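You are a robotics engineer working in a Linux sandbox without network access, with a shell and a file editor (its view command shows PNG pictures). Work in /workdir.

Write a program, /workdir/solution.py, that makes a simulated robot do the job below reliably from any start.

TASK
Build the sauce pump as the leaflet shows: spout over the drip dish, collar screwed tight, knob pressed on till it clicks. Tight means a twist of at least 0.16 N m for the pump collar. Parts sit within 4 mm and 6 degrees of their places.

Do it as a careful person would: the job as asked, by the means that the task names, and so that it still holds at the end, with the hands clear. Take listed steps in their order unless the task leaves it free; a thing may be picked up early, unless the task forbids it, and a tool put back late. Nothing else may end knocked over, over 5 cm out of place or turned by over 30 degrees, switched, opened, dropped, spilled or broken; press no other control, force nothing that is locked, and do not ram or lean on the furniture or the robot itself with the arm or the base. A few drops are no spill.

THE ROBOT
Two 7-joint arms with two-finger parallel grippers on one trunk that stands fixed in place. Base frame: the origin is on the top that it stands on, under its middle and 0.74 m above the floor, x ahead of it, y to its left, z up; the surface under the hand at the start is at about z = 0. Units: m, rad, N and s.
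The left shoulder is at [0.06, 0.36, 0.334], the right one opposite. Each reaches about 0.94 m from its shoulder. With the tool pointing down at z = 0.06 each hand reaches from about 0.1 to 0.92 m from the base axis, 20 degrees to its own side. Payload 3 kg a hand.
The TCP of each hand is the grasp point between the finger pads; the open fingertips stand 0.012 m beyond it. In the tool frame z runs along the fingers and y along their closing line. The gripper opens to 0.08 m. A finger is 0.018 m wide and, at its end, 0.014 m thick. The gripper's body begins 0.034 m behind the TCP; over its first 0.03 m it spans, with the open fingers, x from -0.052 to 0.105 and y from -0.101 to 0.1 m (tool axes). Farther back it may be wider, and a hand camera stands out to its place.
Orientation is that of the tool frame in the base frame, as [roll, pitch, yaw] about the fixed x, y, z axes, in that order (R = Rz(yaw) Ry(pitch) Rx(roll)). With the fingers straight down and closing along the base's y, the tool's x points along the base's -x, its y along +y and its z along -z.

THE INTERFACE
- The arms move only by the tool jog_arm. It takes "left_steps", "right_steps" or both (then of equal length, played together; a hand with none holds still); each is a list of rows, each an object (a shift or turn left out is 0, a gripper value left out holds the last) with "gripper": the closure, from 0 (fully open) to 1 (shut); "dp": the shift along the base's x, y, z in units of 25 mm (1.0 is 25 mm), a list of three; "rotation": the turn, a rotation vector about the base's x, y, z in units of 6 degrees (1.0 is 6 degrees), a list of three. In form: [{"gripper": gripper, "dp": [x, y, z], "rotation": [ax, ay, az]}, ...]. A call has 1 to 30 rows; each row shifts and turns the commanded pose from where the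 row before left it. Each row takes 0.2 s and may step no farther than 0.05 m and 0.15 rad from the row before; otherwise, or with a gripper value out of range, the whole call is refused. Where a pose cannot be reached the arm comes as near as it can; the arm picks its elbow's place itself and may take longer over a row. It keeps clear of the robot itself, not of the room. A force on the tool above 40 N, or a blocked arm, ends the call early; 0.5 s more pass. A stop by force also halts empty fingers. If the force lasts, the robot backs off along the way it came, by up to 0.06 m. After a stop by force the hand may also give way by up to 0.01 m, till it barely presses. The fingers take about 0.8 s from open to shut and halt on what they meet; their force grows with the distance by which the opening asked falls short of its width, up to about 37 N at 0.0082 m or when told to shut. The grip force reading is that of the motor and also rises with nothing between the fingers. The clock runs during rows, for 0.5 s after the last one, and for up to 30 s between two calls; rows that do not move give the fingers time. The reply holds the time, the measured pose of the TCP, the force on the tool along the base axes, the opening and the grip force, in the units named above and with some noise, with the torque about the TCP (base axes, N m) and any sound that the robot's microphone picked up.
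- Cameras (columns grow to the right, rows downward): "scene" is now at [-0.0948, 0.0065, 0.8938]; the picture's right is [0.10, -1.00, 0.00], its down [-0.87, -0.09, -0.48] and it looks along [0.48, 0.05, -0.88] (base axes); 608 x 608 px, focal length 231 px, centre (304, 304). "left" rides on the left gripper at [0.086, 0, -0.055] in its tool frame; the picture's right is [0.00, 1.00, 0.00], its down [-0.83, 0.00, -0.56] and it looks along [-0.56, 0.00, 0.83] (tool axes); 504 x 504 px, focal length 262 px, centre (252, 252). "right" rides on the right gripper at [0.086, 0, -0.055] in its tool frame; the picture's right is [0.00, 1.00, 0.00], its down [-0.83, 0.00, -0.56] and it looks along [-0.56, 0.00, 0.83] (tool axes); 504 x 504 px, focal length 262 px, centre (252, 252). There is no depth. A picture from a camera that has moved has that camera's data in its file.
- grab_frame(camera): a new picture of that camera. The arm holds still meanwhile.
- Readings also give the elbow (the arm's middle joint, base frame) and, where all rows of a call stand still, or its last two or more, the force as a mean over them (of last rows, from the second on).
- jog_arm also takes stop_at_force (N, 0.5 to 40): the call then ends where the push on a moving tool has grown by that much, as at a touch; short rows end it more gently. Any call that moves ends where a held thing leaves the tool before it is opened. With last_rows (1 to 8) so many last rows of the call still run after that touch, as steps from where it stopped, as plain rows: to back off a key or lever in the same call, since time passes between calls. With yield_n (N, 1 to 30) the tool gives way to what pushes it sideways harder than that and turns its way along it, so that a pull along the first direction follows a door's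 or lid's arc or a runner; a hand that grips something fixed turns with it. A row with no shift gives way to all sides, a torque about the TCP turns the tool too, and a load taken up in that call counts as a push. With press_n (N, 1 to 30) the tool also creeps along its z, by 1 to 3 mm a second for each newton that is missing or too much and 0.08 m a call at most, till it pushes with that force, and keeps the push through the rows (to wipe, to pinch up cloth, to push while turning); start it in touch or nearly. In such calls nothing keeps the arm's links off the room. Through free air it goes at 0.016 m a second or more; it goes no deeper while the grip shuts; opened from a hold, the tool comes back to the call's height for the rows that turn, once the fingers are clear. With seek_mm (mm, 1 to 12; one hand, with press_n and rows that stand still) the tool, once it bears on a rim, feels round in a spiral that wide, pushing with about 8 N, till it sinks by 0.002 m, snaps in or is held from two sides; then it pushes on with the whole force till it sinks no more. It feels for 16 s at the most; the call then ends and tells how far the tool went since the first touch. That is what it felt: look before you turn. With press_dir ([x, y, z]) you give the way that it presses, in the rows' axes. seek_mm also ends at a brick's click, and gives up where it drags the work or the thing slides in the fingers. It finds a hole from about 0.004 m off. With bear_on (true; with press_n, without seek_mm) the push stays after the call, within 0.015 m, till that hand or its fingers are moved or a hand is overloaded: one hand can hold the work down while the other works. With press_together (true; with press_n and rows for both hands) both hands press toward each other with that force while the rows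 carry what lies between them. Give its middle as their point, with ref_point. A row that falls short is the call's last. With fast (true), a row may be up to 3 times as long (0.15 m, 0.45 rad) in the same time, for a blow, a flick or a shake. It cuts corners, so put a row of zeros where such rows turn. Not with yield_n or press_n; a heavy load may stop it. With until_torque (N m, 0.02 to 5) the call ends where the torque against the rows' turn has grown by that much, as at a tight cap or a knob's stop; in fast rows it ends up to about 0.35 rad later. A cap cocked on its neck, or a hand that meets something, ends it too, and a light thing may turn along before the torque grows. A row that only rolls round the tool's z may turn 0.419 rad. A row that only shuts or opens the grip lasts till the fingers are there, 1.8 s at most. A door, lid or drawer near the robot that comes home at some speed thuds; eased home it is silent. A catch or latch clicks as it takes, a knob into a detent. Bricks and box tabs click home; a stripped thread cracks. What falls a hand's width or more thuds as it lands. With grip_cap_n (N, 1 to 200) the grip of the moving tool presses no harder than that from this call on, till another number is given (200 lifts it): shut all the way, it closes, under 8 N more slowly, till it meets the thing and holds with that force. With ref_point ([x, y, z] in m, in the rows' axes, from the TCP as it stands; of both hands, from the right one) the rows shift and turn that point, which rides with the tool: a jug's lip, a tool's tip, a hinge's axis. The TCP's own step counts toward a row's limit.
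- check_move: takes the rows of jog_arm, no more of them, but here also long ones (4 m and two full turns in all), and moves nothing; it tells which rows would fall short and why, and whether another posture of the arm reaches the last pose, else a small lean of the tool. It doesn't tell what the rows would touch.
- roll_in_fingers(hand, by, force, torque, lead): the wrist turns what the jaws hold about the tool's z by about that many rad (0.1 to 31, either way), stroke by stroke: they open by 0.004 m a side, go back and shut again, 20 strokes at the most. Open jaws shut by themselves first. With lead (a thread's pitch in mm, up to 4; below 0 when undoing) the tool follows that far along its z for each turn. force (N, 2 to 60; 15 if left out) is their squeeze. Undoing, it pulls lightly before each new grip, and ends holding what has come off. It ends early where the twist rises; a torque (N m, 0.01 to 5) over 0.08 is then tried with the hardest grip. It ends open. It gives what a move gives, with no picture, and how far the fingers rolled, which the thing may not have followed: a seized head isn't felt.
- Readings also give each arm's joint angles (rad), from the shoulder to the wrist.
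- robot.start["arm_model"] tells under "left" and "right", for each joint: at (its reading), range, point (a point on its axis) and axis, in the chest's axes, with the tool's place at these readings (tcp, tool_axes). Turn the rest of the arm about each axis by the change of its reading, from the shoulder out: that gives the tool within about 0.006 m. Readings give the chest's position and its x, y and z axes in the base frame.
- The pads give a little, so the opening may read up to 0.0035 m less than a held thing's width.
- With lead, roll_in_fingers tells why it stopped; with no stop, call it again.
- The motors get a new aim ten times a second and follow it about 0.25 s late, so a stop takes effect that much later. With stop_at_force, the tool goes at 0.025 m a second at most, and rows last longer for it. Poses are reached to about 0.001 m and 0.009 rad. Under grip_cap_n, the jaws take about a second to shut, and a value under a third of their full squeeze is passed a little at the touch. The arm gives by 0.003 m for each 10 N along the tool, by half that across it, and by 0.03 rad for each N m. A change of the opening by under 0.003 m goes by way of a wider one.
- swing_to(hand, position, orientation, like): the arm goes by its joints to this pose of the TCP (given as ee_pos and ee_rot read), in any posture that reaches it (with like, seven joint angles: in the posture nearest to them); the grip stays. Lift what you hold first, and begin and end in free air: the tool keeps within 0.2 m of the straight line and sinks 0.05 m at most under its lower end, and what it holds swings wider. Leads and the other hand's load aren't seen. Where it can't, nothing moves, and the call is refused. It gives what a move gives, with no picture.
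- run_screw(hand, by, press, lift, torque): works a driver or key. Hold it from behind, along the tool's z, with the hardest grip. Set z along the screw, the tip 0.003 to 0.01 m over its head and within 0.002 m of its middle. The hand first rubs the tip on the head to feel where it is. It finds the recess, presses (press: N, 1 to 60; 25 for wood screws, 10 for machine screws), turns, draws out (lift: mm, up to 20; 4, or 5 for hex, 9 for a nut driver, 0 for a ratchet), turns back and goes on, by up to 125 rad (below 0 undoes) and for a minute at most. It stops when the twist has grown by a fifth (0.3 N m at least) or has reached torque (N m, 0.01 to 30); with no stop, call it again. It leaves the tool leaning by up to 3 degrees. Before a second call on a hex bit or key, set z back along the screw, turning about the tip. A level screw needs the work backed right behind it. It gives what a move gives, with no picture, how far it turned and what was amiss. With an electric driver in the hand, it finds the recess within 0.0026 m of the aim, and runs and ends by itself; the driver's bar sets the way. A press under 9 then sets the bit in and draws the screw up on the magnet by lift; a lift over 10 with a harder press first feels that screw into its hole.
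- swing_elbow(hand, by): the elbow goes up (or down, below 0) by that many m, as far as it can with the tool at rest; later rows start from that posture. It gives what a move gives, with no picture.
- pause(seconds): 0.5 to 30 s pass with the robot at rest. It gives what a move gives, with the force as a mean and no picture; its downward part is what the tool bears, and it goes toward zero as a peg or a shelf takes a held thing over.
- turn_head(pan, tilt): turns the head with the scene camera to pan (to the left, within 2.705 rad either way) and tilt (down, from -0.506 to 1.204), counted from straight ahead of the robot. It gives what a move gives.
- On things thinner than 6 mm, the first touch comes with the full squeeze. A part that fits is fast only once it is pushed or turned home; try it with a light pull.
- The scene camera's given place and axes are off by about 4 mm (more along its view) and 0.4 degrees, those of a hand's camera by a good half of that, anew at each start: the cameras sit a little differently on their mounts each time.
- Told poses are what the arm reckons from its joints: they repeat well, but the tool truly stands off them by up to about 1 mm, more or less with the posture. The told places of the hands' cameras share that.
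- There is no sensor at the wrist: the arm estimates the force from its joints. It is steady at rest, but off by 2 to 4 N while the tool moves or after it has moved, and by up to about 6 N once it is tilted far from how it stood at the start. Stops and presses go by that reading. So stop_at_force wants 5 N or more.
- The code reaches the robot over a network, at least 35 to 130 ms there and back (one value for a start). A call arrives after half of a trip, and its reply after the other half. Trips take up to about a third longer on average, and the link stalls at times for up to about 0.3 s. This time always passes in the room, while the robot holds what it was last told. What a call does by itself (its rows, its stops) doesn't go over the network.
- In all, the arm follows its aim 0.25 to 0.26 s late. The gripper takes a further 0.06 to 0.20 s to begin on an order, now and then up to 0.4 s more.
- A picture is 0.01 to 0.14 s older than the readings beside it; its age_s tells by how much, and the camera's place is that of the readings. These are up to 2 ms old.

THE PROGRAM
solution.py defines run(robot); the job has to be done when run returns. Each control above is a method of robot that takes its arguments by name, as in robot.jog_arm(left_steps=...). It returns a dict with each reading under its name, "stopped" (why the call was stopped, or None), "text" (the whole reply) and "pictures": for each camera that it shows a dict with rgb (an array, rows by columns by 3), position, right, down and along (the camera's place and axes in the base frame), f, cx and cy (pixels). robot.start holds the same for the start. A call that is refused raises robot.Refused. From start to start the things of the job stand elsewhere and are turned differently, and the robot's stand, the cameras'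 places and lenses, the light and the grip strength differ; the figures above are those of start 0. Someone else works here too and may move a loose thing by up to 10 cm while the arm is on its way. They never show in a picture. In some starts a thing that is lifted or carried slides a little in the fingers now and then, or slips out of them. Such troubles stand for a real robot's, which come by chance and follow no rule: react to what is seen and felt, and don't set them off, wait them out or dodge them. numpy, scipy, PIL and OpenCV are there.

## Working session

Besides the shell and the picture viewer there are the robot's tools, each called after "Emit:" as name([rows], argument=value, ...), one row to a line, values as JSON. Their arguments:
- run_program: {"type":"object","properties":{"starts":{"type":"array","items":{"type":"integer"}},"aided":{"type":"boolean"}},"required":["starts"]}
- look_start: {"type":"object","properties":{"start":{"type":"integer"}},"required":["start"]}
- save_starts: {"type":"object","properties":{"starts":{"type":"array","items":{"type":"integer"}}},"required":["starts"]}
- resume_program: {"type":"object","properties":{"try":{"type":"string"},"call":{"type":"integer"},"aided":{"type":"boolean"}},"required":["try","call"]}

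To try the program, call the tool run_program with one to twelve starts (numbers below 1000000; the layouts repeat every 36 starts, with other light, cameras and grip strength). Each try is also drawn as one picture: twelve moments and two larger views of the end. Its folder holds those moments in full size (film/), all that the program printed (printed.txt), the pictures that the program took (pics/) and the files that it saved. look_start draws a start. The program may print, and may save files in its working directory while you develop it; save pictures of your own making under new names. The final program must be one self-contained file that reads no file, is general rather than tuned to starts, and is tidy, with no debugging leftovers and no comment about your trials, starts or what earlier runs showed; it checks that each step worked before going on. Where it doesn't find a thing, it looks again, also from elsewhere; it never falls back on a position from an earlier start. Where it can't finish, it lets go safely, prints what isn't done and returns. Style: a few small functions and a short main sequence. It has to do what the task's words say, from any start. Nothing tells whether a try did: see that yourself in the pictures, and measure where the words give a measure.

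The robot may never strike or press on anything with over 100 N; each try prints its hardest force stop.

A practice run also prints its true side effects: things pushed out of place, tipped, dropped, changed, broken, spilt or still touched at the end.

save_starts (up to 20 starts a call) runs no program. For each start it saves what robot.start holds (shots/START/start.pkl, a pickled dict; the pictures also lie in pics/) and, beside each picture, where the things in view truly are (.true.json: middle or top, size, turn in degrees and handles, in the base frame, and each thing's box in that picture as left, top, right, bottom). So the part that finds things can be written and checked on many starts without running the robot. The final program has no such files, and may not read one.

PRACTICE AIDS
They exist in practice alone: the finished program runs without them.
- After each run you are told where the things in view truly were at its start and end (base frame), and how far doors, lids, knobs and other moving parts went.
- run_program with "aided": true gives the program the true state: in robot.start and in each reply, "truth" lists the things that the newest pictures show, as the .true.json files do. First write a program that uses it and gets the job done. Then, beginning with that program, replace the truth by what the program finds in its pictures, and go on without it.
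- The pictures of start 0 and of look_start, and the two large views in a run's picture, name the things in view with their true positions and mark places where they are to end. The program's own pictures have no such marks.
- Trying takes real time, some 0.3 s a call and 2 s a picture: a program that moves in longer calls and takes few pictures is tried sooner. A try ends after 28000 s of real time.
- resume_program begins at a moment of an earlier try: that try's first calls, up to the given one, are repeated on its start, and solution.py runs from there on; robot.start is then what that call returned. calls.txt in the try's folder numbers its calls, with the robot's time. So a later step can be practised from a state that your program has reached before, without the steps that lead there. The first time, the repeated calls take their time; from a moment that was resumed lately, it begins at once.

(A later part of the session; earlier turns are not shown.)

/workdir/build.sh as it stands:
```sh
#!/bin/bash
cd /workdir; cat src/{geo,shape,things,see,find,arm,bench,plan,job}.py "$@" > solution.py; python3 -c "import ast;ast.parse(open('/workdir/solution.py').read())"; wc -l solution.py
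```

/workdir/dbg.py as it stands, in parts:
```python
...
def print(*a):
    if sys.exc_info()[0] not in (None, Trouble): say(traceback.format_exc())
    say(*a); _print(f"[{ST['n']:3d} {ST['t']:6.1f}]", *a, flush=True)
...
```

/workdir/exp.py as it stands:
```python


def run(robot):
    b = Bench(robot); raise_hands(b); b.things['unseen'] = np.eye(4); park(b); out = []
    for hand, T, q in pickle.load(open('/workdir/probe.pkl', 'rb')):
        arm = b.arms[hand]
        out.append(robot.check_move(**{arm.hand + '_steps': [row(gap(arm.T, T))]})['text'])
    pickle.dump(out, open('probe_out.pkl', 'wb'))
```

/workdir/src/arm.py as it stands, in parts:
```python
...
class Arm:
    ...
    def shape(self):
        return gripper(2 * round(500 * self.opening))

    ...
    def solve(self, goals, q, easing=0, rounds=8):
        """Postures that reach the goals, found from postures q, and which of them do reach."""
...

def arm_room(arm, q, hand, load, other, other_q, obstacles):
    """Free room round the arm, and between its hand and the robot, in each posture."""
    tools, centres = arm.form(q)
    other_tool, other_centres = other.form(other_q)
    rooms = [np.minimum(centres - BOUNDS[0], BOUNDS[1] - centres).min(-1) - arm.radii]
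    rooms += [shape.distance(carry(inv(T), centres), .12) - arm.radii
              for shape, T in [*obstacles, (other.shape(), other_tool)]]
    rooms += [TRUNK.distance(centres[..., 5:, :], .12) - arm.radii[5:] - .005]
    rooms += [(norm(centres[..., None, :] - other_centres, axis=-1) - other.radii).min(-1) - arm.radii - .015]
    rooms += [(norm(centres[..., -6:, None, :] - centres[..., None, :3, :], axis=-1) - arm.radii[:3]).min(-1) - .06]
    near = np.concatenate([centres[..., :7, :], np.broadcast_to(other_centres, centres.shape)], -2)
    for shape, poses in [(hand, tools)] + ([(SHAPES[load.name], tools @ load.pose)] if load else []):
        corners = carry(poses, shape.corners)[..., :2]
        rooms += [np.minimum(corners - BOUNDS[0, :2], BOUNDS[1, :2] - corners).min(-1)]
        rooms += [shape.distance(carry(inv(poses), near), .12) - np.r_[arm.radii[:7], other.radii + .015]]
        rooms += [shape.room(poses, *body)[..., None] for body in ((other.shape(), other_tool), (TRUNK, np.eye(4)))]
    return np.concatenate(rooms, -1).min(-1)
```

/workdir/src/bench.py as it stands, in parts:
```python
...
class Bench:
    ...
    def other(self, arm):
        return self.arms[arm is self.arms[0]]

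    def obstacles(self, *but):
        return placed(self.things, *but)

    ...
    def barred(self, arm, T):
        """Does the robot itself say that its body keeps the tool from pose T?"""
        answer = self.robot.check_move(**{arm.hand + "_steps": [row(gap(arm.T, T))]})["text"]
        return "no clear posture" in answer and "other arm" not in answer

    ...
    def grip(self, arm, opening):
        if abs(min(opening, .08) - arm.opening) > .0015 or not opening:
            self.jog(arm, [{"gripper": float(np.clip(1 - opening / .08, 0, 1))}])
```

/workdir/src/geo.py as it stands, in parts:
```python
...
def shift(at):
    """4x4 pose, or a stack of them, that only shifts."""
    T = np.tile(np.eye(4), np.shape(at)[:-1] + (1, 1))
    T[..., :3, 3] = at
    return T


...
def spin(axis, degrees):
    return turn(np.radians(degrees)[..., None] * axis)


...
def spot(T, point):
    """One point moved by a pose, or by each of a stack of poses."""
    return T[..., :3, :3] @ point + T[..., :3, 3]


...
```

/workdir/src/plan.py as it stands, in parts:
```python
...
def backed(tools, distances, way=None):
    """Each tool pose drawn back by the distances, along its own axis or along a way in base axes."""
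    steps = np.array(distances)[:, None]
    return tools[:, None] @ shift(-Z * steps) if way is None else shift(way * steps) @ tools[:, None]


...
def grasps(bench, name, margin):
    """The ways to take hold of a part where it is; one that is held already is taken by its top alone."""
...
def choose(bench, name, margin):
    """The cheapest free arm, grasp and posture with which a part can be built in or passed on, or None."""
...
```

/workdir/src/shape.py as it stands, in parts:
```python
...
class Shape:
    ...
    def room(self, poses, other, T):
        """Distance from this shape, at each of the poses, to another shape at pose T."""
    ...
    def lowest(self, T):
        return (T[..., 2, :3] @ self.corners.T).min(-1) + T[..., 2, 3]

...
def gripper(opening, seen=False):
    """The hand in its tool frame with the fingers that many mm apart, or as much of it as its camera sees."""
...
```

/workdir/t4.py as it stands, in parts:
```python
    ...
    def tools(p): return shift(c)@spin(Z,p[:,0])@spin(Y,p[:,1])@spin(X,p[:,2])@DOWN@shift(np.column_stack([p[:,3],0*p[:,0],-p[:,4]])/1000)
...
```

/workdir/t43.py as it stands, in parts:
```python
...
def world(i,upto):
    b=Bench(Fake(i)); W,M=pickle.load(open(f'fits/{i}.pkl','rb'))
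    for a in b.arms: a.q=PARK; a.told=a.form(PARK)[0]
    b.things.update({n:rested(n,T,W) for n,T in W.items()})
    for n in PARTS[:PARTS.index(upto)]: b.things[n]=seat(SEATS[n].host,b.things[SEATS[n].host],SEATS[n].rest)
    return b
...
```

```bash
cd /workdir && cat > t44.py <<'EOF'
exec(open('t43.py').read())
src=open('src/arm.py').read(); src=src[src.index('def arm_room'):].replace('def arm_room','def terms').replace('return np.concatenate(rooms, -1).min(-1)','return np.stack([r.min(-1) for r in rooms],-1)'); exec(src)
def why(b,arm,paths):
    n=len(paths); seeds = np.tile(SEEDS, (len(paths), 1)); paths = np.repeat(paths, len(SEEDS), 0)
    way = paths[:, 0, :2, 3] - .2 * paths[:, 0, :2, 2] - arm.points[0, :2]
    seeds[:, 0] += np.arctan2(way[:, 1], way[:, 0]) * arm.axes[0, 2]
    q, ok = arm.solve(paths[:, 0], seeds, easing=22); ok0=ok.copy()
    track = np.repeat(q[:, None], paths.shape[1], 1)
    for i in range(1, paths.shape[1]):
        track[ok, i], reached = arm.solve(paths[ok, i], track[ok, i - 1])
        ok[ok] = reached & (np.abs(track[ok, i] - track[ok, i - 1]).max(1) < .7)
    print(arm.hand,'ik0',ok0.sum(),'ik',ok.sum(),'of',len(ok))
    if not ok.any(): return
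    names=['bounds']+list(b.things)+['otherhand','trunk','otherarm','self','hbounds','hand-arms','hand-hand','hand-trunk']
    R=terms(arm,track[ok],gripper(60),None,b.other(arm),PARK,b.obstacles()).min(1)
    for k in np.argsort(-R.min(1))[:6]:
        print('   ',paths[ok][k,0,:3,2].round(2),paths[ok][k,0,:3,0].round(2),track[ok][k,0].round(2),{n:round(float(r),3) for n,r in zip(names,R[k]) if r<.012})
if 't44' in sys.argv[0]:
  for i,n in ((28,'spring'),(35,'ball')):
    b=world(i,n); print(i,n,b.arms[0].low,b.arms[0].high)
    for m in MARGINS[:2]:
        found=list(grasps(b,n,m)); tools=np.array([g.tool for g in found]).reshape(-1,4,4)
        print(m,len(found),sum(g.grip.final for g in found)); print(np.c_[tools[:,:3,2],tools[:,:3,0]].round(2)[::max(1,len(found)//10)])
        paths = np.concatenate([backed(tools, [0, .035, .07]), backed(tools, [.03, .06], Z)], 1)
        for arm in b.arms: why(b,arm,paths)
EOF
python3 t44.py
```

```text
28 spring [-2.8623 -1.7279 -2.8623  0.1047 -2.8623 -0.576  -3.6477] [2.8623 1.7279 2.8623 3.0369 2.8623 3.1241 2.0769]
0.003 28 4
[[-0.02  0.5  -0.87 -0.03  0.87  0.5 ]
 [-0.02  0.5  -0.87  0.03 -0.87 -0.5 ]
 [ 0.01 -0.26 -0.97  0.03 -0.97  0.26]
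 [ 0.01 -0.26 -0.97 -0.03  0.97 -0.26]
 [-0.    0.   -1.   -0.03  1.    0.  ]
 [ 0.02 -0.5  -0.87  0.03 -0.87  0.5 ]
 [-0.01  0.26 -0.97 -0.03  0.97  0.26]
 [-0.    0.   -1.    0.03 -1.   -0.  ]
 [-0.02  0.5  -0.87 -0.03  0.87  0.5 ]
 [-0.01  0.26 -0.97  0.03 -0.97 -0.26]
 [-0.02  0.5  -0.87  0.03 -0.87 -0.5 ]
 [-0.01  0.26 -0.97 -0.03  0.97  0.26]
 [-0.02  0.71 -0.71 -0.02  0.71  0.71]
 [ 0.01 -0.26 -0.97  0.03 -0.97  0.26]]
left ik0 26 ik 26 of 168
    [ 0.01 -0.26 -0.97] [ 0.03 -0.97  0.26] [ 0.99  1.16  0.47  1.24 -0.6   0.6  -3.08] {'otherarm': -0.004, 'hand-arms': 0.001, 'hand-trunk': 0.012}
    [ 0.01 -0.26 -0.97] [ 0.03 -0.97  0.26] [ 1.02  1.21  0.46  1.15 -0.57  0.64 -3.11] {'otherarm': -0.008, 'hand-arms': 0.001}
    [ 0.02 -0.5  -0.87] [ 0.03 -0.87  0.5 ] [ 0.95  1.14  0.41  1.42 -0.75  0.19 -2.93] {'plunger': -0.013, 'hand-arms': 0.005, 'hand-trunk': 0.009}
    [ 0.02 -0.5  -0.87] [ 0.03 -0.87  0.5 ] [ 0.95  1.14  0.41  1.41 -0.75  0.2  -2.93] {'plunger': -0.014, 'hand-arms': 0.003, 'hand-trunk': 0.01}
    [ 0.02 -0.5  -0.87] [ 0.03 -0.87  0.5 ] [ 0.97  1.18  0.43  1.34 -0.72  0.23 -2.97] {'plunger': -0.015, 'hand-arms': 0.001, 'hand-trunk': 0.011}
    [ 0.01 -0.26 -0.97] [ 0.03 -0.97  0.26] [ 1.1   1.31  0.43  0.93 -0.49  0.73 -3.17] {'trunk': -0.004, 'otherarm': -0.016, 'hand-arms': 0.001}
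right ik0 84 ik 25 of 168
    [-0.01  0.26 -0.97] [ 0.03 -0.97 -0.26] [-1.26  0.54  0.75  2.69  2.5  -0.24  1.62] {'bounds': 0.002, 'hand-arms': 0.002}
    [-0.01  0.26 -0.97] [ 0.03 -0.97 -0.26] [-0.73  0.45 -0.2   2.78 -2.11 -0.28 -0.43] {'bounds': -0.003}
    [-0.01  0.26 -0.97] [ 0.03 -0.97 -0.26] [-1.32  0.56  0.77  2.67  2.46 -0.27  1.61] {'bounds': -0.01}
    [-0.01  0.26 -0.97] [ 0.03 -0.97 -0.26] [-0.7   0.46 -0.25  2.74 -2.15 -0.31 -0.39] {'bounds': -0.016}
    [-0.02  0.5  -0.87] [-0.03  0.87  0.5 ] [-2.22 -0.96  1.94  2.88  1.56  1.39 -0.29] {'bounds': -0.008, 'self': -0.033}
    [-0.02  0.5  -0.87] [-0.03  0.87  0.5 ] [-2.22 -0.96  1.94  2.88  1.56  1.39 -0.28] {'bounds': -0.006, 'self': -0.035}
0.002 58 19
[[-0.03  0.5  -0.87 -0.04  0.86  0.5 ]
 [-0.01  0.53 -0.85 -0.02  0.85  0.53]
 [-0.01  0.5  -0.87  0.01 -0.87 -0.5 ]
 [-0.    0.   -1.   -0.03  1.    0.  ]
 [ 0.01 -0.22 -0.98 -0.03  0.98 -0.22]
 [-0.    0.03 -1.   -0.03  1.    0.03]
 [ 0.01 -0.5  -0.87  0.02 -0.87  0.5 ]
 [ 0.01 -0.5  -0.87  0.02 -0.87  0.5 ]
 [ 0.    0.02 -1.    0.03 -1.   -0.02]
 [ 0.01 -0.03 -1.    0.04 -1.    0.03]
 [-0.   -0.01 -1.    0.03 -1.    0.01]
 [-0.   -0.   -1.    0.03 -1.    0.  ]]
left ik0 60 ik 60 of 348
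    [ 0.04 -0.5  -0.87] [ 0.06 -0.86  0.5 ] [ 0.99  1.12  0.37  1.42 -0.73  0.18 -2.89] {'plunger': -0.009, 'hand-arms': 0.0, 'hand-trunk': 0.009}
    [ 0.02 -0.5  -0.87] [ 0.03 -0.87  0.5 ] [ 0.95  1.13  0.41  1.42 -0.75  0.19 -2.93] {'plunger': -0.011, 'hand-arms': 0.005, 'hand-trunk': 0.009}
    [ 0.02 -0.5  -0.87] [ 0.03 -0.87  0.5 ] [ 0.95  1.13  0.41  1.43 -0.76  0.19 -2.92] {'plunger': -0.011, 'hand-arms': 0.005, 'hand-trunk': 0.009}
    [ 0.01 -0.5  -0.87] [ 0.02 -0.87  0.5 ] [ 0.94  1.13  0.42  1.43 -0.76  0.19 -2.93] {'plunger': -0.011, 'hand-arms': 0.006, 'hand-trunk': 0.01}
    [ 0.01 -0.5  -0.87] [ 0.02 -0.87  0.5 ] [ 0.94  1.13  0.42  1.43 -0.76  0.19 -2.93] {'plunger': -0.011, 'hand-arms': 0.007, 'hand-trunk': 0.01}
    [ 0.01 -0.5  -0.87] [ 0.02 -0.87  0.5 ] [ 0.94  1.13  0.43  1.42 -0.76  0.2  -2.94] {'plunger': -0.012, 'hand-arms': 0.006, 'hand-trunk': 0.01}
right ik0 165 ik 6 of 348
    [-0.01  0.53 -0.85] [-0.02  0.85  0.53] [-2.25 -0.98  1.93  2.86  1.54  1.44 -0.29] {'bounds': -0.019, 'self': -0.028}
    [-0.03  0.5  -0.87] [-0.06  0.86  0.5 ] [-2.22 -0.95  1.93  2.88  1.54  1.38 -0.3 ] {'bounds': -0.008, 'self': -0.032}
    [-0.02  0.5  -0.87] [-0.03  0.87  0.5 ] [-2.22 -0.96  1.93  2.88  1.55  1.39 -0.29] {'bounds': -0.01, 'self': -0.032}
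    [-0.03  0.5  -0.87] [-0.04  0.86  0.5 ] [-2.22 -0.95  1.93  2.88  1.54  1.38 -0.29] {'bounds': -0.008, 'self': -0.033}
    [-0.02  0.5  -0.87] [-0.03  0.87  0.5 ] [-2.21 -0.95  1.93  2.88  1.55  1.38 -0.28] {'bounds': -0.007, 'self': -0.034}
    [-0.01  0.5  -0.87] [-0.01  0.87  0.5 ] [-2.22 -0.95  1.93  2.88  1.55  1.38 -0.27] {'bounds': -0.007, 'self': -0.035}
35 ball [-2.8623 -1.7279 -2.8623  0.1047 -2.8623 -0.576  -3.6477] [2.8623 1.7279 2.8623 3.0369 2.8623 3.1241 2.0769]
0.003 55 55
[[ 0.   -0.   -1.   -1.    0.03 -0.  ]
 [ 0.    0.   -1.   -0.28 -0.96 -0.  ]
 [ 0.   -0.   -1.   -0.96  0.28 -0.  ]
 [ 0.14  0.22 -0.97 -0.5  -0.82 -0.26]
 [ 0.25 -0.07 -0.97 -0.93  0.27 -0.26]
 [ 0.14  0.22 -0.97  0.5   0.82  0.26]
 [ 0.44  0.24 -0.87 -0.76 -0.41 -0.5 ]
 [ 0.43 -0.26 -0.87 -0.74  0.45 -0.5 ]
 [ 0.49  0.12 -0.87  0.84  0.2   0.5 ]
 [ 0.01  0.5  -0.87  0.02  0.87  0.5 ]
 [ 0.51  0.49 -0.71  0.51  0.49  0.71]]
left ik0 149 ik 138 of 330
    [-0.14 -0.22 -0.97] [-0.5  -0.82  0.26] [ 0.82  1.24  0.79  1.37 -0.87  0.69 -3.48] {'trunk': 0.006, 'otherarm': -0.027, 'hand-arms': -0.006, 'hand-trunk': -0.051}
    [-0.14 -0.22 -0.97] [ 0.5   0.82 -0.26] [ 1.15  1.04  0.33  1.43 -0.19  0.53 -0.67] {'trunk': -0.015, 'otherarm': -0.06, 'hand-arms': -0.013, 'hand-trunk': -0.054}
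    [-0.14 -0.22 -0.97] [ 0.5   0.82 -0.26] [ 1.21  1.02  0.25  1.43 -0.06  0.52 -0.74] {'trunk': -0.022, 'otherarm': -0.066, 'hand-arms': -0.013, 'hand-trunk': -0.054}
    [-0.25  0.07 -0.97] [ 0.93 -0.27 -0.26] [ 1.2   1.22  0.33  0.97 -0.09  1.1  -2.04] {'trunk': -0.046, 'otherarm': -0.066, 'hand-arms': -0.01, 'hand-trunk': -0.002}
    [-0.26  0.01 -0.97] [ 0.97 -0.02 -0.26] [ 1.16  1.17  0.36  1.1  -0.1   0.97 -1.79] {'trunk': -0.038, 'otherarm': -0.067, 'hand-arms': 0.003, 'hand-trunk': -0.004}
    [-0.25  0.07 -0.97] [ 0.93 -0.27 -0.26] [ 1.26  1.2   0.23  0.98  0.01  1.1  -2.08] {'trunk': -0.049, 'otherarm': -0.068, 'hand-arms': -0.01, 'hand-trunk': -0.002}
right ik0 2 ik 0 of 330
0.002 9 9
[[-0.38  0.05 -0.92  0.92 -0.11 -0.38]
 [-0.4   0.02 -0.92  0.91 -0.04 -0.4 ]
 [-0.37  0.02 -0.93  0.93 -0.04 -0.37]
 [-0.34  0.02 -0.94  0.94 -0.05 -0.34]
 [-0.37  0.01 -0.93  0.93 -0.01 -0.37]
 [-0.38  0.03 -0.93  0.92 -0.05 -0.38]
 [-0.31  0.   -0.95  0.95 -0.01 -0.31]
 [-0.34  0.06 -0.94  0.92 -0.18 -0.35]
 [-0.32  0.1  -0.94  0.9  -0.28 -0.34]]
left ik0 36 ik 36 of 54
    [-0.4   0.02 -0.92] [ 0.91 -0.04 -0.4 ] [ 1.13  1.22  0.38  1.01  0.04  1.07 -1.91] {'trunk': -0.018, 'otherarm': -0.041, 'hand-trunk': 0.005}
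    [-0.4   0.02 -0.92] [ 0.91 -0.04 -0.4 ] [ 1.2   1.2   0.26  1.01  0.17  1.08 -1.96] {'trunk': -0.022, 'otherarm': -0.044, 'hand-trunk': 0.005}
    [-0.4   0.02 -0.92] [ 0.91 -0.04 -0.4 ] [ 1.21  1.2   0.25  1.01  0.19  1.08 -1.97] {'trunk': -0.023, 'otherarm': -0.044, 'hand-trunk': 0.005}
    [-0.38  0.05 -0.92] [ 0.92 -0.11 -0.38] [ 1.16  1.24  0.36  0.97  0.02  1.11 -1.96] {'trunk': -0.024, 'otherarm': -0.045, 'hand-trunk': 0.004}
    [-0.38  0.03 -0.93] [ 0.92 -0.05 -0.38] [ 1.15  1.22  0.37  1.    0.02  1.08 -1.9 ] {'trunk': -0.024, 'otherarm': -0.047, 'hand-trunk': 0.002}
    [-0.37  0.01 -0.93] [ 0.93 -0.01 -0.37] [ 1.14  1.21  0.38  1.03  0.01  1.04 -1.86] {'trunk': -0.022, 'otherarm': -0.047, 'hand-trunk': 0.004}
right ik0 18 ik 5 of 54
    [-0.32  0.1  -0.94] [ 0.9  -0.28 -0.34] [-0.61  0.51  0.6   2.89  2.27 -0.24  1.16] {'self': 0.01, 'hand-arms': -0.004, 'hand-trunk': 0.001}
    [-0.31  0.   -0.95] [ 0.95 -0.01 -0.31] [-0.33  0.47  0.49  2.92  2.21 -0.21  1.1 ] {'self': 0.002, 'hand-arms': -0.005, 'hand-trunk': 0.002}
    [-0.31  0.   -0.95] [ 0.95 -0.01 -0.31] [ 0.24  0.49 -0.67  2.92 -2.2  -0.21 -1.36] {'self': -0.003, 'hand-arms': -0.006, 'hand-trunk': 0.002}
    [-0.32  0.1  -0.94] [ 0.9  -0.28 -0.34] [ 0.05  0.51 -0.59  2.91 -2.23 -0.25 -1.16] {'self': 0.006, 'hand-arms': -0.006, 'hand-trunk': 0.001}
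    [-0.34  0.02 -0.94] [ 0.94 -0.05 -0.34] [-0.42  0.49  0.53  2.89  2.25 -0.25  1.05] {'self': 0.011, 'hand-arms': -0.006, 'hand-trunk': 0.002}
```

```bash
cd /workdir && cat > t45.py <<'EOF'
exec(open('t44.py').read())
b=world(35,'ball'); n='ball'; del b.things['spring']; out=[]
for m in MARGINS[:2]:
    found=list(grasps(b,n,m)); tools=np.array([g.tool for g in found]).reshape(-1,4,4)
    print(m,len(found))
    paths = np.concatenate([backed(tools, [0, .035, .07]), backed(tools, [.03, .06], Z)], 1)
    for arm in b.arms: why(b,arm,paths)
    p=choose(b,n,m); print(p and (p[0].hand,p[1].tool.round(2),p[1].cost))
    if m==MARGINS[0]:
        for h in (0,1):
            for t in tools:
                if t[0,2]<.01: out.append((h,t,None))
b=world(28,'spring')
for g in grasps(b,'spring',.003):
    for h in (0,1): out.append((h,g.tool,None))
pickle.dump(out,open('probe.pkl','wb')); print(len(out))
EOF
cp probe.pkl probe_038.pkl; python3 t45.py
```

```text
0.003 92
left ik0 265 ik 250 of 552
    [-0.62 -0.34 -0.71] [-0.62 -0.34  0.71] [1.08 1.1  0.33 1.33 0.74 0.76 1.16] {'otherarm': -0.002, 'hand-trunk': -0.004}
    [-0.62 -0.34 -0.71] [-0.62 -0.34  0.71] [1.09 1.1  0.32 1.33 0.75 0.76 1.16] {'otherarm': -0.002, 'hand-trunk': -0.004}
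    [-0.69 -0.17 -0.71] [-0.69 -0.17  0.71] [1.12 1.2  0.27 1.09 0.62 1.05 1.1 ] {'hand-trunk': -0.006}
    [-0.69 -0.17 -0.71] [-0.69 -0.17  0.71] [1.11 1.21 0.28 1.09 0.6  1.05 1.11] {'hand-trunk': -0.006}
    [-0.51 -0.49 -0.71] [-0.51 -0.49  0.71] [1.08 1.04 0.37 1.47 0.92 0.49 1.19] {'plunger': 0.005, 'otherarm': -0.025, 'hand-trunk': -0.011}
    [-0.51 -0.49 -0.71] [-0.51 -0.49  0.71] [1.08 1.04 0.37 1.47 0.93 0.5  1.18] {'plunger': 0.005, 'otherarm': -0.025, 'hand-trunk': -0.011}
right ik0 7 ik 0 of 552
None
0.002 13
left ik0 37 ik 29 of 78
    [-0.39  0.01 -0.92] [ 0.92 -0.02 -0.39] [ 1.13  1.21  0.39  1.03  0.03  1.05 -1.88] {'trunk': -0.02, 'otherarm': -0.045, 'hand-trunk': 0.003}
    [-0.39  0.01 -0.92] [ 0.92 -0.02 -0.39] [ 1.2   1.19  0.27  1.03  0.16  1.05 -1.93] {'trunk': -0.025, 'otherarm': -0.047, 'hand-trunk': 0.003}
    [-0.39  0.01 -0.92] [ 0.92 -0.02 -0.39] [ 1.21  1.19  0.25  1.03  0.18  1.06 -1.94] {'trunk': -0.025, 'otherarm': -0.047, 'hand-trunk': 0.003}
    [-0.36  0.07 -0.93] [ 0.91 -0.18 -0.37] [ 1.18  1.25  0.35  0.92  0.01  1.15 -2.02] {'trunk': -0.029, 'otherarm': -0.048, 'hand-trunk': 0.003}
    [-0.36  0.   -0.93] [ 0.93 -0.01 -0.36] [ 1.13  1.2   0.38  1.06 -0.01  1.02 -1.85] {'trunk': -0.024, 'otherarm': -0.049, 'hand-trunk': 0.003}
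    [-0.34 -0.13 -0.93] [ 0.87  0.34 -0.36] [ 1.06  1.12  0.44  1.28 -0.04  0.76 -1.49] {'trunk': -0.014, 'otherarm': -0.051, 'hand-arms': -0.005, 'hand-trunk': 0.003}
right ik0 34 ik 7 of 78
    [-0.29  0.06 -0.96] [ 0.94 -0.18 -0.29] [-0.45  0.45  0.53  2.93  2.21 -0.18  1.21] {'self': -0.005, 'hand-arms': -0.003, 'hand-trunk': 0.002}
    [-0.34 -0.13 -0.93] [ 0.87  0.34 -0.36] [-0.06  0.5   0.39  2.9   2.22 -0.25  0.9 ] {'hand-arms': -0.006, 'hand-trunk': 0.003}
    [-0.29  0.06 -0.96] [ 0.94 -0.18 -0.29] [ 0.04  0.45 -0.59  2.95 -2.16 -0.18 -1.34] {'self': -0.012, 'hand-arms': -0.003, 'hand-trunk': 0.002}
    [-0.75  0.15 -0.64] [-0.63  0.13  0.77] [-1.75 -1.01  2.14  2.85  1.12  1.36 -0.83] {'self': -0.015, 'hand-trunk': 0.009}
    [-0.68  0.28 -0.67] [-0.62  0.25  0.74] [-1.83 -0.99  2.12  2.88  1.18  1.38 -0.79] {'self': -0.025, 'hand-trunk': 0.003}
    [-0.72  0.14 -0.68] [-0.67  0.12  0.74] [-1.72 -0.97  2.13  2.89  1.15  1.3  -0.83] {'self': -0.026, 'hand-trunk': 0.003}
None
158
```

```bash
cd /workdir && cat > t46.py <<'EOF'
exec(open('t44.py').read())
b=world(35,'ball'); P=b.things['ball']; c=spot(P,SHAPES['ball'].middle); del b.things['spring']; out=[]; meta=[]
for az in range(-75,76,15):
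    for sl in (10,20,30,40,50,60,70):
        for flip in (0,180):
            T=shift(c+[0,0,.008])@spin(Z,az)@spin(Y,sl)@DOWN@spin(Z,flip)@shift([0,0,-.006])
            for h in (0,1): out.append((h,T,None)); meta.append((h,az,sl,flip))
pickle.dump(out,open('probe.pkl','wb')); pickle.dump(meta,open('probe_meta.pkl','wb')); print(len(out)); print(out[70][1].round(2),meta[70])
EOF
python3 t46.py; ./build.sh dbg.py exp.py
```

```text
308
[[ 0.54 -0.71 -0.45  0.16]
 [-0.54 -0.71  0.45 -0.39]
 [-0.64 -0.   -0.77  0.02]
 [ 0.    0.    0.    1.  ]] (0, -45, 40, 180)
1626 solution.py
```

Emit:
run_program(starts=[35], aided=true)

```text
start 35: the program ran to its end; ended at 26 s after 311 calls; force stops 0; side effects: none; picture: runs/040_start35/film.png
truly, at the start (base frame, m): pump stand middle [0.243, -0.008, 0.05], turned 86.0 degrees; sauce jar middle [0.272, 0.277, 0.066], turned 38.0 degrees; pump body middle [0.201, 0.119, 0.035], turned 94.0 degrees; pump spring middle [0.233, -0.354, 0.046], turned 113.0 degrees; pump plunger middle [0.207, -0.12, 0.052], turned 122.0 degrees; pump collar middle [0.081, -0.223, 0.009], turned 27.0 degrees; pump knob middle [0.321, -0.432, 0.015], turned -171.0 degrees; pump leaflet middle [0.533, -0.131, 0.133], turned -90.0 degrees; pump parts board middle [0.282, -0.27, 0.014], turned -90.0 degrees; press base middle [0.382, -0.59, 0.051], turned -90.0 degrees
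truly, at the end (base frame, m): pump stand middle [0.243, -0.008, 0.05], turned 86.0 degrees; sauce jar middle [0.272, 0.277, 0.066], turned 38.0 degrees; pump body middle [0.201, 0.119, 0.035], turned 94.0 degrees; pump spring middle [0.233, -0.354, 0.046], turned 113.0 degrees; pump plunger middle [0.207, -0.12, 0.052], turned 122.0 degrees; pump collar middle [0.081, -0.223, 0.009], turned 27.0 degrees; pump knob middle [0.321, -0.432, 0.015], turned -171.0 degrees
```

```bash
cd /workdir && ./build.sh dbg.py; cat > t47.py <<'EOF'
exec(open('t44.py').read())
P=pickle.load(open('probe.pkl','rb')); A=pickle.load(open('runs/040_start35/probe_out.pkl','rb')); M=pickle.load(open('probe_meta.pkl','rb'))
R={m:(a,p[1]) for m,a,p in zip(M,A,P)}
for h in (0,1):
  for flip in (0,180):
    print('hand',h,'flip',flip)
    for sl in (10,20,30,40,50,60,70):
        print(sl,' '.join(('  X ' if 'no clear' in R[h,az,sl,flip][0] else '  a ' if 'another' in R[h,az,sl,flip][0] else '  O ')+f"{1000*gripper(30).room(R[h,az,sl,flip][1][None],TRUNK,np.eye(4))[0]:4.0f}/{1000*gripper(30).lowest(R[h,az,sl,flip][1]):3.0f}" for az in range(-75,76,15)))
print(set(re.sub(r'[-\d.]+','',a)[20:] for a in A))
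print(R[1,0,20,180][0]); print(R[0,0,50,0][0])
EOF
python3 t47.py
```

```text
1618 solution.py
hand 0 flip 0
10   X  -41/  8   X  -20/  8   X  -30/  8   X  -53/  8   X  -58/  8   X  -53/  8   X  -39/  8   X  -16/  8   X  -31/  8   X  -56/  8   X  -62/  8
20   X  -34/  7   X  -12/  7   X  -27/  7   X  -45/  7   X  -47/  7   X  -46/  7   X  -34/  7   X  -13/  7   X  -23/  7   X  -49/  7   X  -66/  7
30   X  -26/  6   X   -5/  6   X  -21/  6   X  -31/  6   X  -30/  6   X  -32/  6   X  -23/  6   X   -9/  6   X  -15/  6   X  -41/  6   X  -61/  6
40   X  -20/  6   X   -1/  6   X  -10/  6   X  -13/  6   X  -11/  6   X  -13/  6   X  -10/  6   X   -2/  6   X   -7/  6   X  -34/  6   X  -59/  6
50   X  -14/  5   X    5/  5   X    6/  5   X    7/  5   X    9/  5   X    7/  5   X    6/  5   X    5/  5   X   -0/  5   X  -27/  5   X  -53/  5
60   X   -8/ -5   X    5/ -5   X   11/ -5   X   19/ -5   X   23/ -5   X   19/ -5   X   12/ -5   X    6/ -5   X    2/ -5   X  -21/ -5   X  -48/ -5
70   X   -3/-16   X    6/-16   X   12/-16   X   19/-16   X   20/-16   X   19/-16   a   13/-16   X    7/-16   X    3/-16   X  -16/-16   X  -43/-16
hand 0 flip 180
10   X  -56/  8   X  -36/  8   X  -19/  8   X   -9/  8   X   -6/  8   X   -9/  8   X  -18/  8   X  -34/  8   X  -54/  8   X  -56/  8   X  -62/  8
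20   X  -34/  7   X  -13/  7   X    1/  7   X    2/  7   X    5/  7   X    2/  7   X    1/  7   X  -11/  7   X  -32/  7   X  -53/  7   X  -66/  7
30   X  -26/  5   X   -4/  5   X   10/  5   X   14/  5   X   17/  5   X   14/  5   X   10/  5   X    5/  5   X  -15/  5   X  -41/  5   X  -61/  5
40   X  -20/-17   X    3/-17   X   10/-17   X   17/-17   X   22/-17   X   18/-17   X   10/-17   X    5/-17   X   -7/-17   X  -34/-17   X  -59/-17
50   X  -14/-37   X    5/-37   X   11/-37   X   18/-37   X   22/-37   X   18/-37   X   11/-37   X    5/-37   X   -0/-37   X  -27/-37   X  -53/-37
60   X   -8/-56   X    5/-56   X   11/-56   X   19/-56   X   23/-56   X   19/-56   X   12/-56   X    6/-56   X    2/-56   X  -21/-56   X  -48/-56
70   X   -3/-73   X    6/-73   X   12/-73   X   19/-73   X   20/-73   X   19/-73   a   13/-73   X    7/-73   X    3/-73   X  -16/-73   X  -43/-73
hand 1 flip 0
10   X  -41/  8   X  -20/  8   X  -30/  8   X  -53/  8   X  -58/  8   X  -53/  8   X  -39/  8   X  -16/  8   X  -31/  8   X  -56/  8   X  -62/  8
20   X  -34/  7   X  -12/  7   X  -27/  7   X  -45/  7   X  -47/  7   X  -46/  7   X  -34/  7   X  -13/  7   X  -23/  7   X  -49/  7   X  -66/  7
30   X  -26/  6   X   -5/  6   X  -21/  6   X  -31/  6   X  -30/  6   X  -32/  6   X  -23/  6   X   -9/  6   X  -15/  6   X  -41/  6   X  -61/  6
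40   X  -20/  6   X   -1/  6   X  -10/  6   X  -13/  6   X  -11/  6   X  -13/  6   X  -10/  6   X   -2/  6   X   -7/  6   X  -34/  6   X  -59/  6
50   X  -14/  5   X    5/  5   X    6/  5   X    7/  5   X    9/  5   X    7/  5   X    6/  5   X    5/  5   X   -0/  5   X  -27/  5   X  -53/  5
60   X   -8/ -5   X    5/ -5   X   11/ -5   a   19/ -5   O   23/ -5   X   19/ -5   X   12/ -5   X    6/ -5   X    2/ -5   X  -21/ -5   X  -48/ -5
70   X   -3/-16   X    6/-16   a   12/-16   a   19/-16   O   20/-16   a   19/-16   a   13/-16   X    7/-16   X    3/-16   X  -16/-16   X  -43/-16
hand 1 flip 180
10   X  -56/  8   X  -36/  8   X  -19/  8   X   -9/  8   X   -6/  8   X   -9/  8   X  -18/  8   X  -34/  8   X  -54/  8   X  -56/  8   X  -62/  8
20   X  -34/  7   X  -13/  7   X    1/  7   X    2/  7   X    5/  7   X    2/  7   X    1/  7   X  -11/  7   X  -32/  7   X  -53/  7   X  -66/  7
30   X  -26/  5   X   -4/  5   X   10/  5   X   14/  5   X   17/  5   X   14/  5   X   10/  5   X    5/  5   X  -15/  5   X  -41/  5   X  -61/  5
40   X  -20/-17   X    3/-17   X   10/-17   X   17/-17   X   22/-17   X   18/-17   X   10/-17   X    5/-17   X   -7/-17   X  -34/-17   X  -59/-17
50   X  -14/-37   X    5/-37   X   11/-37   a   18/-37   O   22/-37   a   18/-37   X   11/-37   X    5/-37   X   -0/-37   X  -27/-37   X  -53/-37
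60   X   -8/-56   X    5/-56   a   11/-56   a   19/-56   O   23/-56   a   19/-56   X   12/-56   X    6/-56   X    2/-56   X  -21/-56   X  -48/-56
70   X   -3/-73   X    6/-73   a   12/-73   a   19/-73   O   20/-73   a   19/-73   a   13/-73   X    7/-73   X    3/-73   X  -16/-73   X  -43/-73
{' short: row  (row : the arm is stretched; short by  m and  rad; no clear posture reaches the last pose from here)', ' short: row  (row : the arm is stretched; short by  m and  rad; no clear posture reaches the last pose from here; it does with the tool turned by [, , ] rad about the base axes)', " short: row  (row : the arm would meet the robot's body; short by  m and  rad; no clear posture reaches the last pose from here; it does with the tool turned by [, , ] rad about the base axes)", " short: row  (row : the arm would meet the robot's body; short by  m and  rad; no clear posture reaches the last pose from here)", 'l short: row  (row : joint  at its end ( is at the shoulder); short by  m and  rad; no clear posture reaches the last pose from here)', "l short: row  (row : the arm would meet the robot's body; short by  m and  rad; another posture of the arm reaches the last pose)", 'l short: row  (row : joint ,  at its end ( is at the shoulder); short by  m and  rad; no clear posture reaches the last pose from here; it does with the tool turned by [, , ] rad about the base axes)', "l short: row  (row : the arm would meet the robot's body; short by  m and  rad; no clear posture reaches the last pose from here; it does with the tool turned by [, , ] rad about the base axes)", 'h', " short: row  (row : the arm would meet the robot's body; short by  m and  rad; another posture of the arm reaches the last pose)", "l short: row  (row : the arm would meet the robot's body; short by  m and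  rad; no clear posture reaches the last pose from here)", ' short: row  (row : joint ,  at its end ( is at the shoulder); short by  m and  rad; no clear posture reaches the last pose from here; it does with the tool turned by [, , ] rad about the base axes)', ' short: row  (row : the arm would meet the other arm; short by  m and  rad; no clear posture reaches the last pose from here)', 'l short: row  (row : joint ,  at its end ( is at the shoulder); short by  m and  rad; no clear posture reaches the last pose from here)'}
right hand would fall short: row 1 (row 1: the arm would meet the robot's body; short by 0.216 m and 0.995 rad; no clear posture reaches the last pose from here)
left hand would fall short: row 1 (row 1: the arm would meet the robot's body; short by 0.053 m and 0.052 rad; no clear posture reaches the last pose from here)
```

Emit:
run_program(starts=[141,142,176,137,128,125], aided=true)

```text
start 141: the program ran to its end; ended at 659 s after 347 calls; force stops 0; side effects: none; picture: runs/041_start141/film.png
truly, at the start (base frame, m): pump stand middle [0.307, 0.021, 0.05], turned -96.0 degrees; sauce jar middle [0.388, 0.316, 0.066], turned 9.0 degrees; pump body middle [0.292, 0.273, 0.033], turned 170.0 degrees; pump spring middle [0.343, -0.208, 0.046], turned 95.0 degrees; pump plunger middle [0.11, -0.188, 0.052], turned -116.0 degrees; pump collar middle [0.432, -0.26, 0.009], turned -151.0 degrees; pump knob middle [0.299, -0.303, 0.023], turned -137.0 degrees; pump leaflet middle [0.553, 0.108, 0.133], turned -87.0 degrees; pump parts board middle [0.282, -0.22, 0.014], turned -90.0 degrees; pump jar board middle [0.296, 0.239, 0.024], turned -85.0 degrees; press base middle [0.382, -0.54, 0.051], turned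 -90.0 degrees
truly, at the end (base frame, m): pump stand middle [0.307, 0.021, 0.05], turned -96.0 degrees; sauce jar middle [0.336, 0.018, 0.073], turned -95.0 degrees; pump body middle [0.316, 0.02, 0.097], turned -94.0 degrees; pump plunger middle [0.336, 0.018, 0.162], turned -163.0 degrees; pump collar middle [0.336, 0.018, 0.163], turned -6.0 degrees; pump knob middle [0.336, 0.018, 0.217], turned -141.0 degrees
[197  369.3] Mishap: the fingers missed the collar.
[202  380.7] Mishap: the collar isn't where it was.
[303  659.3] END cpu 109 MB 590

start 142: the program ran to its end; ended at 549 s after 268 calls; force stops 0; side effects: none; picture: runs/041_start142/film.png
truly, at the start (base frame, m): pump stand middle [0.307, 0.051, 0.05], turned -89.0 degrees; sauce jar middle [0.335, 0.373, 0.066], turned -93.0 degrees; pump body middle [0.287, 0.231, 0.033], turned 162.0 degrees; valve ball middle [0.39, -0.104, 0.016], turned 115.0 degrees; pump spring middle [0.155, -0.08, 0.038], turned -134.0 degrees; pump plunger middle [0.454, 0.015, 0.052], turned 3.0 degrees; pump collar middle [0.291, -0.351, 0.009], turned -154.0 degrees; pump knob middle [0.448, -0.278, 0.016], turned -114.0 degrees; pump leaflet middle [0.584, 0.032, 0.133], turned -91.0 degrees; press base middle [0.432, -0.49, 0.051], turned -90.0 degrees; pump parts board middle [0.332, -0.17, 0.014], turned -90.0 degrees; pump jar board middle [0.332, 0.29, 0.024], turned -90.0 degrees
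truly, at the end (base frame, m): pump stand middle [0.307, 0.051, 0.05], turned -89.0 degrees; sauce jar middle [0.336, 0.051, 0.073], turned 91.0 degrees; pump body middle [0.315, 0.05, 0.097], turned -88.0 degrees; pump plunger middle [0.337, 0.051, 0.162], turned 57.0 degrees; pump collar middle [0.336, 0.051, 0.163], turned -165.0 degrees; pump knob middle [0.337, 0.051, 0.217], turned 109.0 degrees
[230  549.2] END cpu 86 MB 558

start 176: the program ran to its end; ended at 681 s after 376 calls; force stops 0; side effects: none; picture: runs/041_start176/film.png
truly, at the start (base frame, m): pump stand middle [0.257, 0.041, 0.05], turned 86.0 degrees; sauce jar middle [0.413, 0.358, 0.064], turned -75.0 degrees; pump body middle [0.381, 0.204, 0.078], turned 57.0 degrees; valve ball middle [0.464, -0.246, 0.008], turned -5.0 degrees; pump spring middle [0.229, -0.434, 0.012], turned 3.0 degrees; pump plunger middle [0.277, -0.397, 0.01], turned -142.0 degrees; pump collar middle [0.164, -0.238, 0.009], turned 93.0 degrees; pump knob middle [0.391, -0.319, 0.023], turned -109.0 degrees; pump leaflet middle [0.588, 0.052, 0.133], turned -93.0 degrees; pump parts board middle [0.332, -0.22, 0.014], turned -90.0 degrees; press base middle [0.432, -0.54, 0.051], turned -90.0 degrees
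truly, at the end (base frame, m): pump stand middle [0.257, 0.041, 0.05], turned 86.0 degrees; sauce jar middle [0.227, 0.043, 0.073], turned -93.0 degrees; pump body middle [0.248, 0.042, 0.097], turned 88.0 degrees; pump plunger middle [0.227, 0.043, 0.162], turned 93.0 degrees; pump collar middle [0.227, 0.043, 0.163], turned 62.0 degrees; pump knob middle [0.227, 0.043, 0.217], turned -30.0 degrees
[102  201.5] Mishap: a move was refused: it found no way there; nothing moved.
[114  231.8] Mishap: a move was refused: it found no way there; nothing moved.
[298  681.0] END cpu 116 MB 594

start 137: the program ran to its end; ended at 574 s after 303 calls; force stops 0; side effects: none; picture: runs/041_start137/film.png
truly, at the start (base frame, m): pump stand middle [0.222, 0.11, 0.05], turned -90.0 degrees; sauce jar middle [0.281, 0.442, 0.066], turned -122.0 degrees; pump body middle [0.267, 0.238, 0.028], turned -67.0 degrees; pump spring middle [0.068, -0.158, 0.038], turned 22.0 degrees; pump plunger middle [0.253, -0.277, 0.052], turned 174.0 degrees; pump collar middle [0.157, -0.248, 0.009], turned -180.0 degrees; pump knob middle [0.241, -0.191, 0.023], turned -69.0 degrees; pump leaflet middle [0.506, 0.04, 0.133], turned -88.0 degrees; press base middle [0.332, -0.44, 0.051], turned -90.0 degrees; pump jar board middle [0.232, 0.34, 0.024], turned -90.0 degrees; pump parts board middle [0.225, -0.117, 0.014], turned -91.0 degrees
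truly, at the end (base frame, m): pump stand middle [0.222, 0.11, 0.05], turned -90.0 degrees; sauce jar middle [0.251, 0.11, 0.073], turned -92.0 degrees; pump body middle [0.23, 0.11, 0.097], turned -91.0 degrees; pump plunger middle [0.252, 0.11, 0.162], turned 126.0 degrees; pump collar middle [0.251, 0.11, 0.163], turned 164.0 degrees; pump knob middle [0.252, 0.11, 0.217], turned -95.0 degrees
[188  351.9] Mishap: the plunger isn't seen in its place.
[259  574.4] END cpu 114 MB 681

start 128: the program ran to its end; ended at 550 s after 279 calls; force stops 0; side effects: none; picture: runs/041_start128/film.png
truly, at the start (base frame, m): pump stand middle [0.261, 0.059, 0.05], turned 84.0 degrees; sauce jar middle [0.328, 0.363, 0.066], turned -159.0 degrees; pump body middle [0.261, 0.24, 0.078], turned -90.0 degrees; valve ball middle [0.395, -0.128, 0.008], turned 45.0 degrees; pump spring middle [0.144, -0.074, 0.012], turned 90.0 degrees; pump plunger middle [0.165, -0.282, 0.052], turned 13.0 degrees; pump collar middle [0.424, -0.192, 0.009], turned -73.0 degrees; pump knob middle [0.309, -0.18, 0.023], turned -147.0 degrees; pump leaflet middle [0.553, 0.154, 0.133], turned -93.0 degrees; pump jar board middle [0.282, 0.29, 0.024], turned -90.0 degrees; pump parts board middle [0.282, -0.17, 0.014], turned -90.0 degrees
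truly, at the end (base frame, m): pump stand middle [0.261, 0.059, 0.05], turned 84.0 degrees; sauce jar middle [0.231, 0.062, 0.073], turned -96.0 degrees; pump body middle [0.252, 0.06, 0.097], turned 84.0 degrees; pump collar middle [0.231, 0.062, 0.163], turned -8.0 degrees; pump knob middle [0.231, 0.062, 0.217], turned -28.0 degrees
[163  319.2] Mishap: the plunger isn't seen in its place.
[237  549.6] END cpu 90 MB 555

start 125: the program ran to its end; ended at 647 s after 320 calls; force stops 0; side effects: none; picture: runs/041_start125/film.png
truly, at the start (base frame, m): pump stand middle [0.316, 0.095, 0.05], turned 90.0 degrees; sauce jar middle [0.363, 0.349, 0.066], turned 177.0 degrees; pump body middle [0.163, 0.205, 0.03], turned 67.0 degrees; pump spring middle [0.289, -0.305, 0.038], turned 147.0 degrees; pump plunger middle [0.166, -0.014, 0.052], turned 108.0 degrees; pump collar middle [0.38, -0.315, 0.009], turned 172.0 degrees; pump knob middle [0.053, -0.22, 0.015], turned 33.0 degrees; pump leaflet middle [0.562, 0.135, 0.133], turned -88.0 degrees; press base middle [0.382, -0.49, 0.051], turned -90.0 degrees; pump jar board middle [0.282, 0.29, 0.024], turned -90.0 degrees; pump parts board middle [0.282, -0.17, 0.014], turned -90.0 degrees
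truly, at the end (base frame, m): pump stand middle [0.316, 0.095, 0.05], turned 90.0 degrees; sauce jar middle [0.287, 0.095, 0.073], turned 90.0 degrees; pump body middle [0.308, 0.095, 0.097], turned 90.0 degrees; pump plunger middle [0.287, 0.094, 0.162], turned 21.0 degrees; pump collar middle [0.287, 0.095, 0.163], turned 86.0 degrees; pump knob middle [0.287, 0.094, 0.217], turned -44.0 degrees
[113  240.9] Mishap: the left hand was stopped in row 3 (left hand): the held thing left the tool; the commanded pose is now the measured one.
[269  647.3] END cpu 111 MB 574
```

```bash
cd /workdir; W=200 ./lg 041 141 186 206; echo; W=200 ./lg 041 176 91 135 | grep -v barred | head -70
```

```text
[186 347.7] L swing_to -> [434. 360.5 644.4] w22.8 F [0.2 -2.4 1.] 
[187 350.4] R swing_to -> [336.4 -32.6 316.1] w44.9 F [0.3 -0.6 -1.4] 
[188 350.4] #69 s_built body moved [-0.1 -1.7 -0.8] sup 0.71 | err [0.5 0.5 -0.3] tilt 0.0/0 yaw 174/-96.0
[188 350.4] #70 confirm plunger moved [0.4 -0.2 -0.1] [0. 0. 0.] sup 0.53 | err [-0.7 -0.7 -0.4] tilt 0.0/0 yaw 174/-147.0
[188 350.4] ===== install collar
[188 350.4] choose collar 0.003 2.0s ('left', 'axis', array([-0. , 0.01, -1.]), 'open', 64, 'final', 0.58)
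[189 356.1] R swing_to -> [432.7 -361.8 643.4] w44.9 F [0.1 -0.7 -0.3] 
[190 357.4] L jog 1  0.199 -> [434.2 360.2 644.2] w63.8 F [0.3 -0.2 -0.9] 
[191 360.2] L swing_to -> [578.2 -22.6 499.9] w63.8 F [0.4 -1.2 -0.7] 
[192 361.5] L swing_to -> [426.8 -218.9 284.8] w63.8 F [0. 0.8 -1.2] 
[193 362.9] L swing_to -> [433.3 -260.8 90.5] w63.8 F [2.6 -1. 0.7] 
[194 362.9] #71 sight collar moved [1. 1.6 0.2] [-0.5 -0.2 -0.] sup 0.77 rat 0.66 | err [0.5 0.6 0.2] tilt 0.2/0 yaw -1/-151.0
[195 365.2] L jog 1 [-0.8 1.1 -15.4] {saf 15} -> [431.8 -260.2 73.6] w63.8 F [1.2 -1.9 0.2] 
[196 367.9] L jog 3 [0.7 0.8 -54.1] {saf 10} -> [432.6 -259.5 19.5] w63.8 F [2.8 -1.7 -1.2] 
[197 369.3] L jog 1  1.0 -> [432.6 -259.6 19.8] w0.0 F [2.3 -1.9 -1.1] 
[197 369.3] Mishap: the fingers missed the collar.
[198 370.3] L jog 1  0.862 -> [432.7 -259.6 19.8] w11.1 F [2.4 -2.1 -1.2] 
[199 373.7] L jog 4 [-0.2 -0.3 70.] {saf 20} -> [432.4 -259.5 90.] w11.1 F [1.2 -1.8 -0.5] 
[199 373.7] choose collar 0.003 1.8s ('left', 'axis', array([0., 0., -1.]), 'open', 64, 'final', 0.56)
[200 377.2] L jog 1  0.199 -> [432.3 -259.6 89.7] w64.4 F [0.9 -1.4 0.] 
[201 380.7] L swing_to -> [433.4 -259.3 89.4] w64.4 F [1.3 -3. -0.3] 
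[202 380.7] #72 sight collar moved [-1.2 0.6 0.3] [0.6 -0.1 0.] sup 0.07 rat 0.00 | err [2.3 -51.8 0.5] tilt 0.8/0 yaw -1/-151.0
[202 380.7] Mishap: the collar isn't where it was.
[203 381.9] L jog 1  0.057 -> [433.1 -259.4 90.1] w75.5 F [1.9 -3. -0.1] 
[204 385.3] L jog 4 [0.1 -0.1 70.] {saf 20} -> [432.6 -259.4 160.2] w75.5 F [2.8 -0.4 -2.5] 
[205 387.0] L swing_to -> [373.4 -209.8 331.6] w75.5 F [0.4 -4.4 -0.3] 
[206 389.6] L swing_to -> [433.1 360.5 644.5] w75.5 F [0.8 -1.5 -1.1] 

[91 188.3] R swing_to -> [281.4 42.6 212.6] w25.6 F [1.1 -0.2 -0.9] 
[92 188.3] ridge pic 28 {ball 1.92, 'spring': 0.01}
[92 188.3] ===== install spring
[92 188.3] choose spring 0.003 0.7s ('left', 'axis', array([-0.22, -0.37, -0.9]), 'open', 44, 'final', 2.57)
[93 191.3] R swing_to -> [432.5 -360.6 644.1] w25.6 F [0. 0.4 -1.8] 
[93 191.3] choose spring 0.003 0.8s ('left', 'axis', array([-0.22, -0.37, -0.9]), 'open', 36, 'PASS', 2.31)
[94 194.0] L jog 1  0.55 -> [433.7 360.3 643.5] w35.5 F [-1.2 1.8 -0.9] 
[95 197.2] L swing_to -> [499.2 -91.4 572.4] w35.5 F [-2.7 0.4 0.2] 
[97 198.9] L swing_to -> [446.6 -276.7 328.4] w35.5 F [-1.4 -0.8 1.1] 
[99 200.4] L swing_to -> [361.2 -342.9 202.8] w35.5 F [-1.7 1.2 -0.7] 
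[101 201.5] L swing_to -> [306.5 -365.2 143.2] w35.5 F [-0.2 1.1 -0.2] 
[102 201.5] Mishap: a move was refused: it found no way there; nothing moved.
[103 202.5] L jog 1  0.418 -> [306.7 -365. 143.5] w46.7 F [-1.3 0.5 0.2] 
[104 205.9] L jog 4 [8.9 25.1 64.7] {saf 20} -> [315.6 -340.2 208.9] w46.7 F [-0.6 -0.1 0.3] 
[104 205.9] choose spring 0.003 0.8s None
[104 205.9] choose spring 0.002 9.0s ('right', 'axis', array([-0.11, -0.37, -0.92]), 'open', 44, 'final', 2.83)
[105 219.7] L swing_to -> [498.6 -69.8 526.3] w46.7 F [-0.9 -1.4 -1.1] 
[106 222.5] L swing_to -> [433.5 360.4 643.6] w46.7 F [-2.1 0.4 -1.3] 
[106 222.5] choose spring 0.003 0.5s ('left', 'axis', array([-0.22, -0.37, -0.9]), 'open', 36, 'PASS', 2.86)
[107 224.5] L jog 1  0.55 -> [433.7 360.3 643.4] w35.5 F [-1.6 0.8 -1.9] 
[108 226.7] L swing_to -> [465.8 -146.1 446.6] w35.5 F [-0.5 0.9 -0.5] 
[109 229.4] L swing_to -> [442.4 -298.5 190.9] w35.5 F [0.1 -0.1 1.3] 
[111 230.8] L swing_to -> [348.3 -347.5 137.1] w35.5 F [-0.5 0. 0.6] 
[113 231.8] L swing_to -> [297.7 -365.3 112.2] w35.5 F [-1.3 -0.3 -0.7] 
[114 231.8] Mishap: a move was refused: it found no way there; nothing moved.
[115 232.9] L jog 1  0.418 -> [297.7 -365.2 112.1] w46.7 F [-1. -0.2 -0.9] 
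[116 236.2] L jog 4 [10.6 26.1 64.1] {saf 20} -> [308.3 -339.4 175.6] w46.7 F [-0.4 -0.3 -0.3] 
[117 240.4] L swing_to -> [498.1 219. 375.1] w46.7 F [-1.5 1. -2.] 
[118 241.8] L swing_to -> [433.1 361.2 644.3] w46.7 F [-1.6 1.1 0.2] 
[119 243.0] L jog 1  0.0 -> [433.3 361. 643.6] w79.7 F [-1.7 1.1 1.] 
[120 245.4] L swing_to -> [472.9 276.3 267.3] w79.7 F [-0.3 0. -0.4] 
[122 247.7] L swing_to -> [406.6 -7.6 356.2] w79.7 F [-0.1 -0.9 -0.4] 
[123 249.7] L swing_to -> [417.8 -70.8 272.] w79.7 F [0.7 0.2 -0.1] 
[125 252.4] L swing_to -> [235.2 73.9 267.4] w79.7 F [0.5 1.3 -0.9] 
[127 253.9] L swing_to -> [336.2 120.1 292.] w79.7 F [-0.2 1.1 -1.2] 
[128 255.2] L swing_to -> [485.1 345.5 275.1] w79.7 F [-1.3 -0.5 0.7] 
[130 256.6] L swing_to -> [510.6 560.9 292.4] w79.7 F [-0.2 0.2 -0.7] 
[131 258.2] L swing_to -> [299.7 737.1 249.8] w79.7 F [0. 0.6 0.9] 
[133 260.3] L swing_to -> [434.6 359.8 644.1] w79.7 F [-1.7 1.6 -0.3] 
[134 261.6] R jog 1  0.0 -> [432.6 -360.1 643.3] w80.0 F [1.1 1.6 -1.2] 
[135 263.7] R swing_to -> [472.2 -324.8 277.1] w80.0 F [-0.3 1.9 -2.9] 
```

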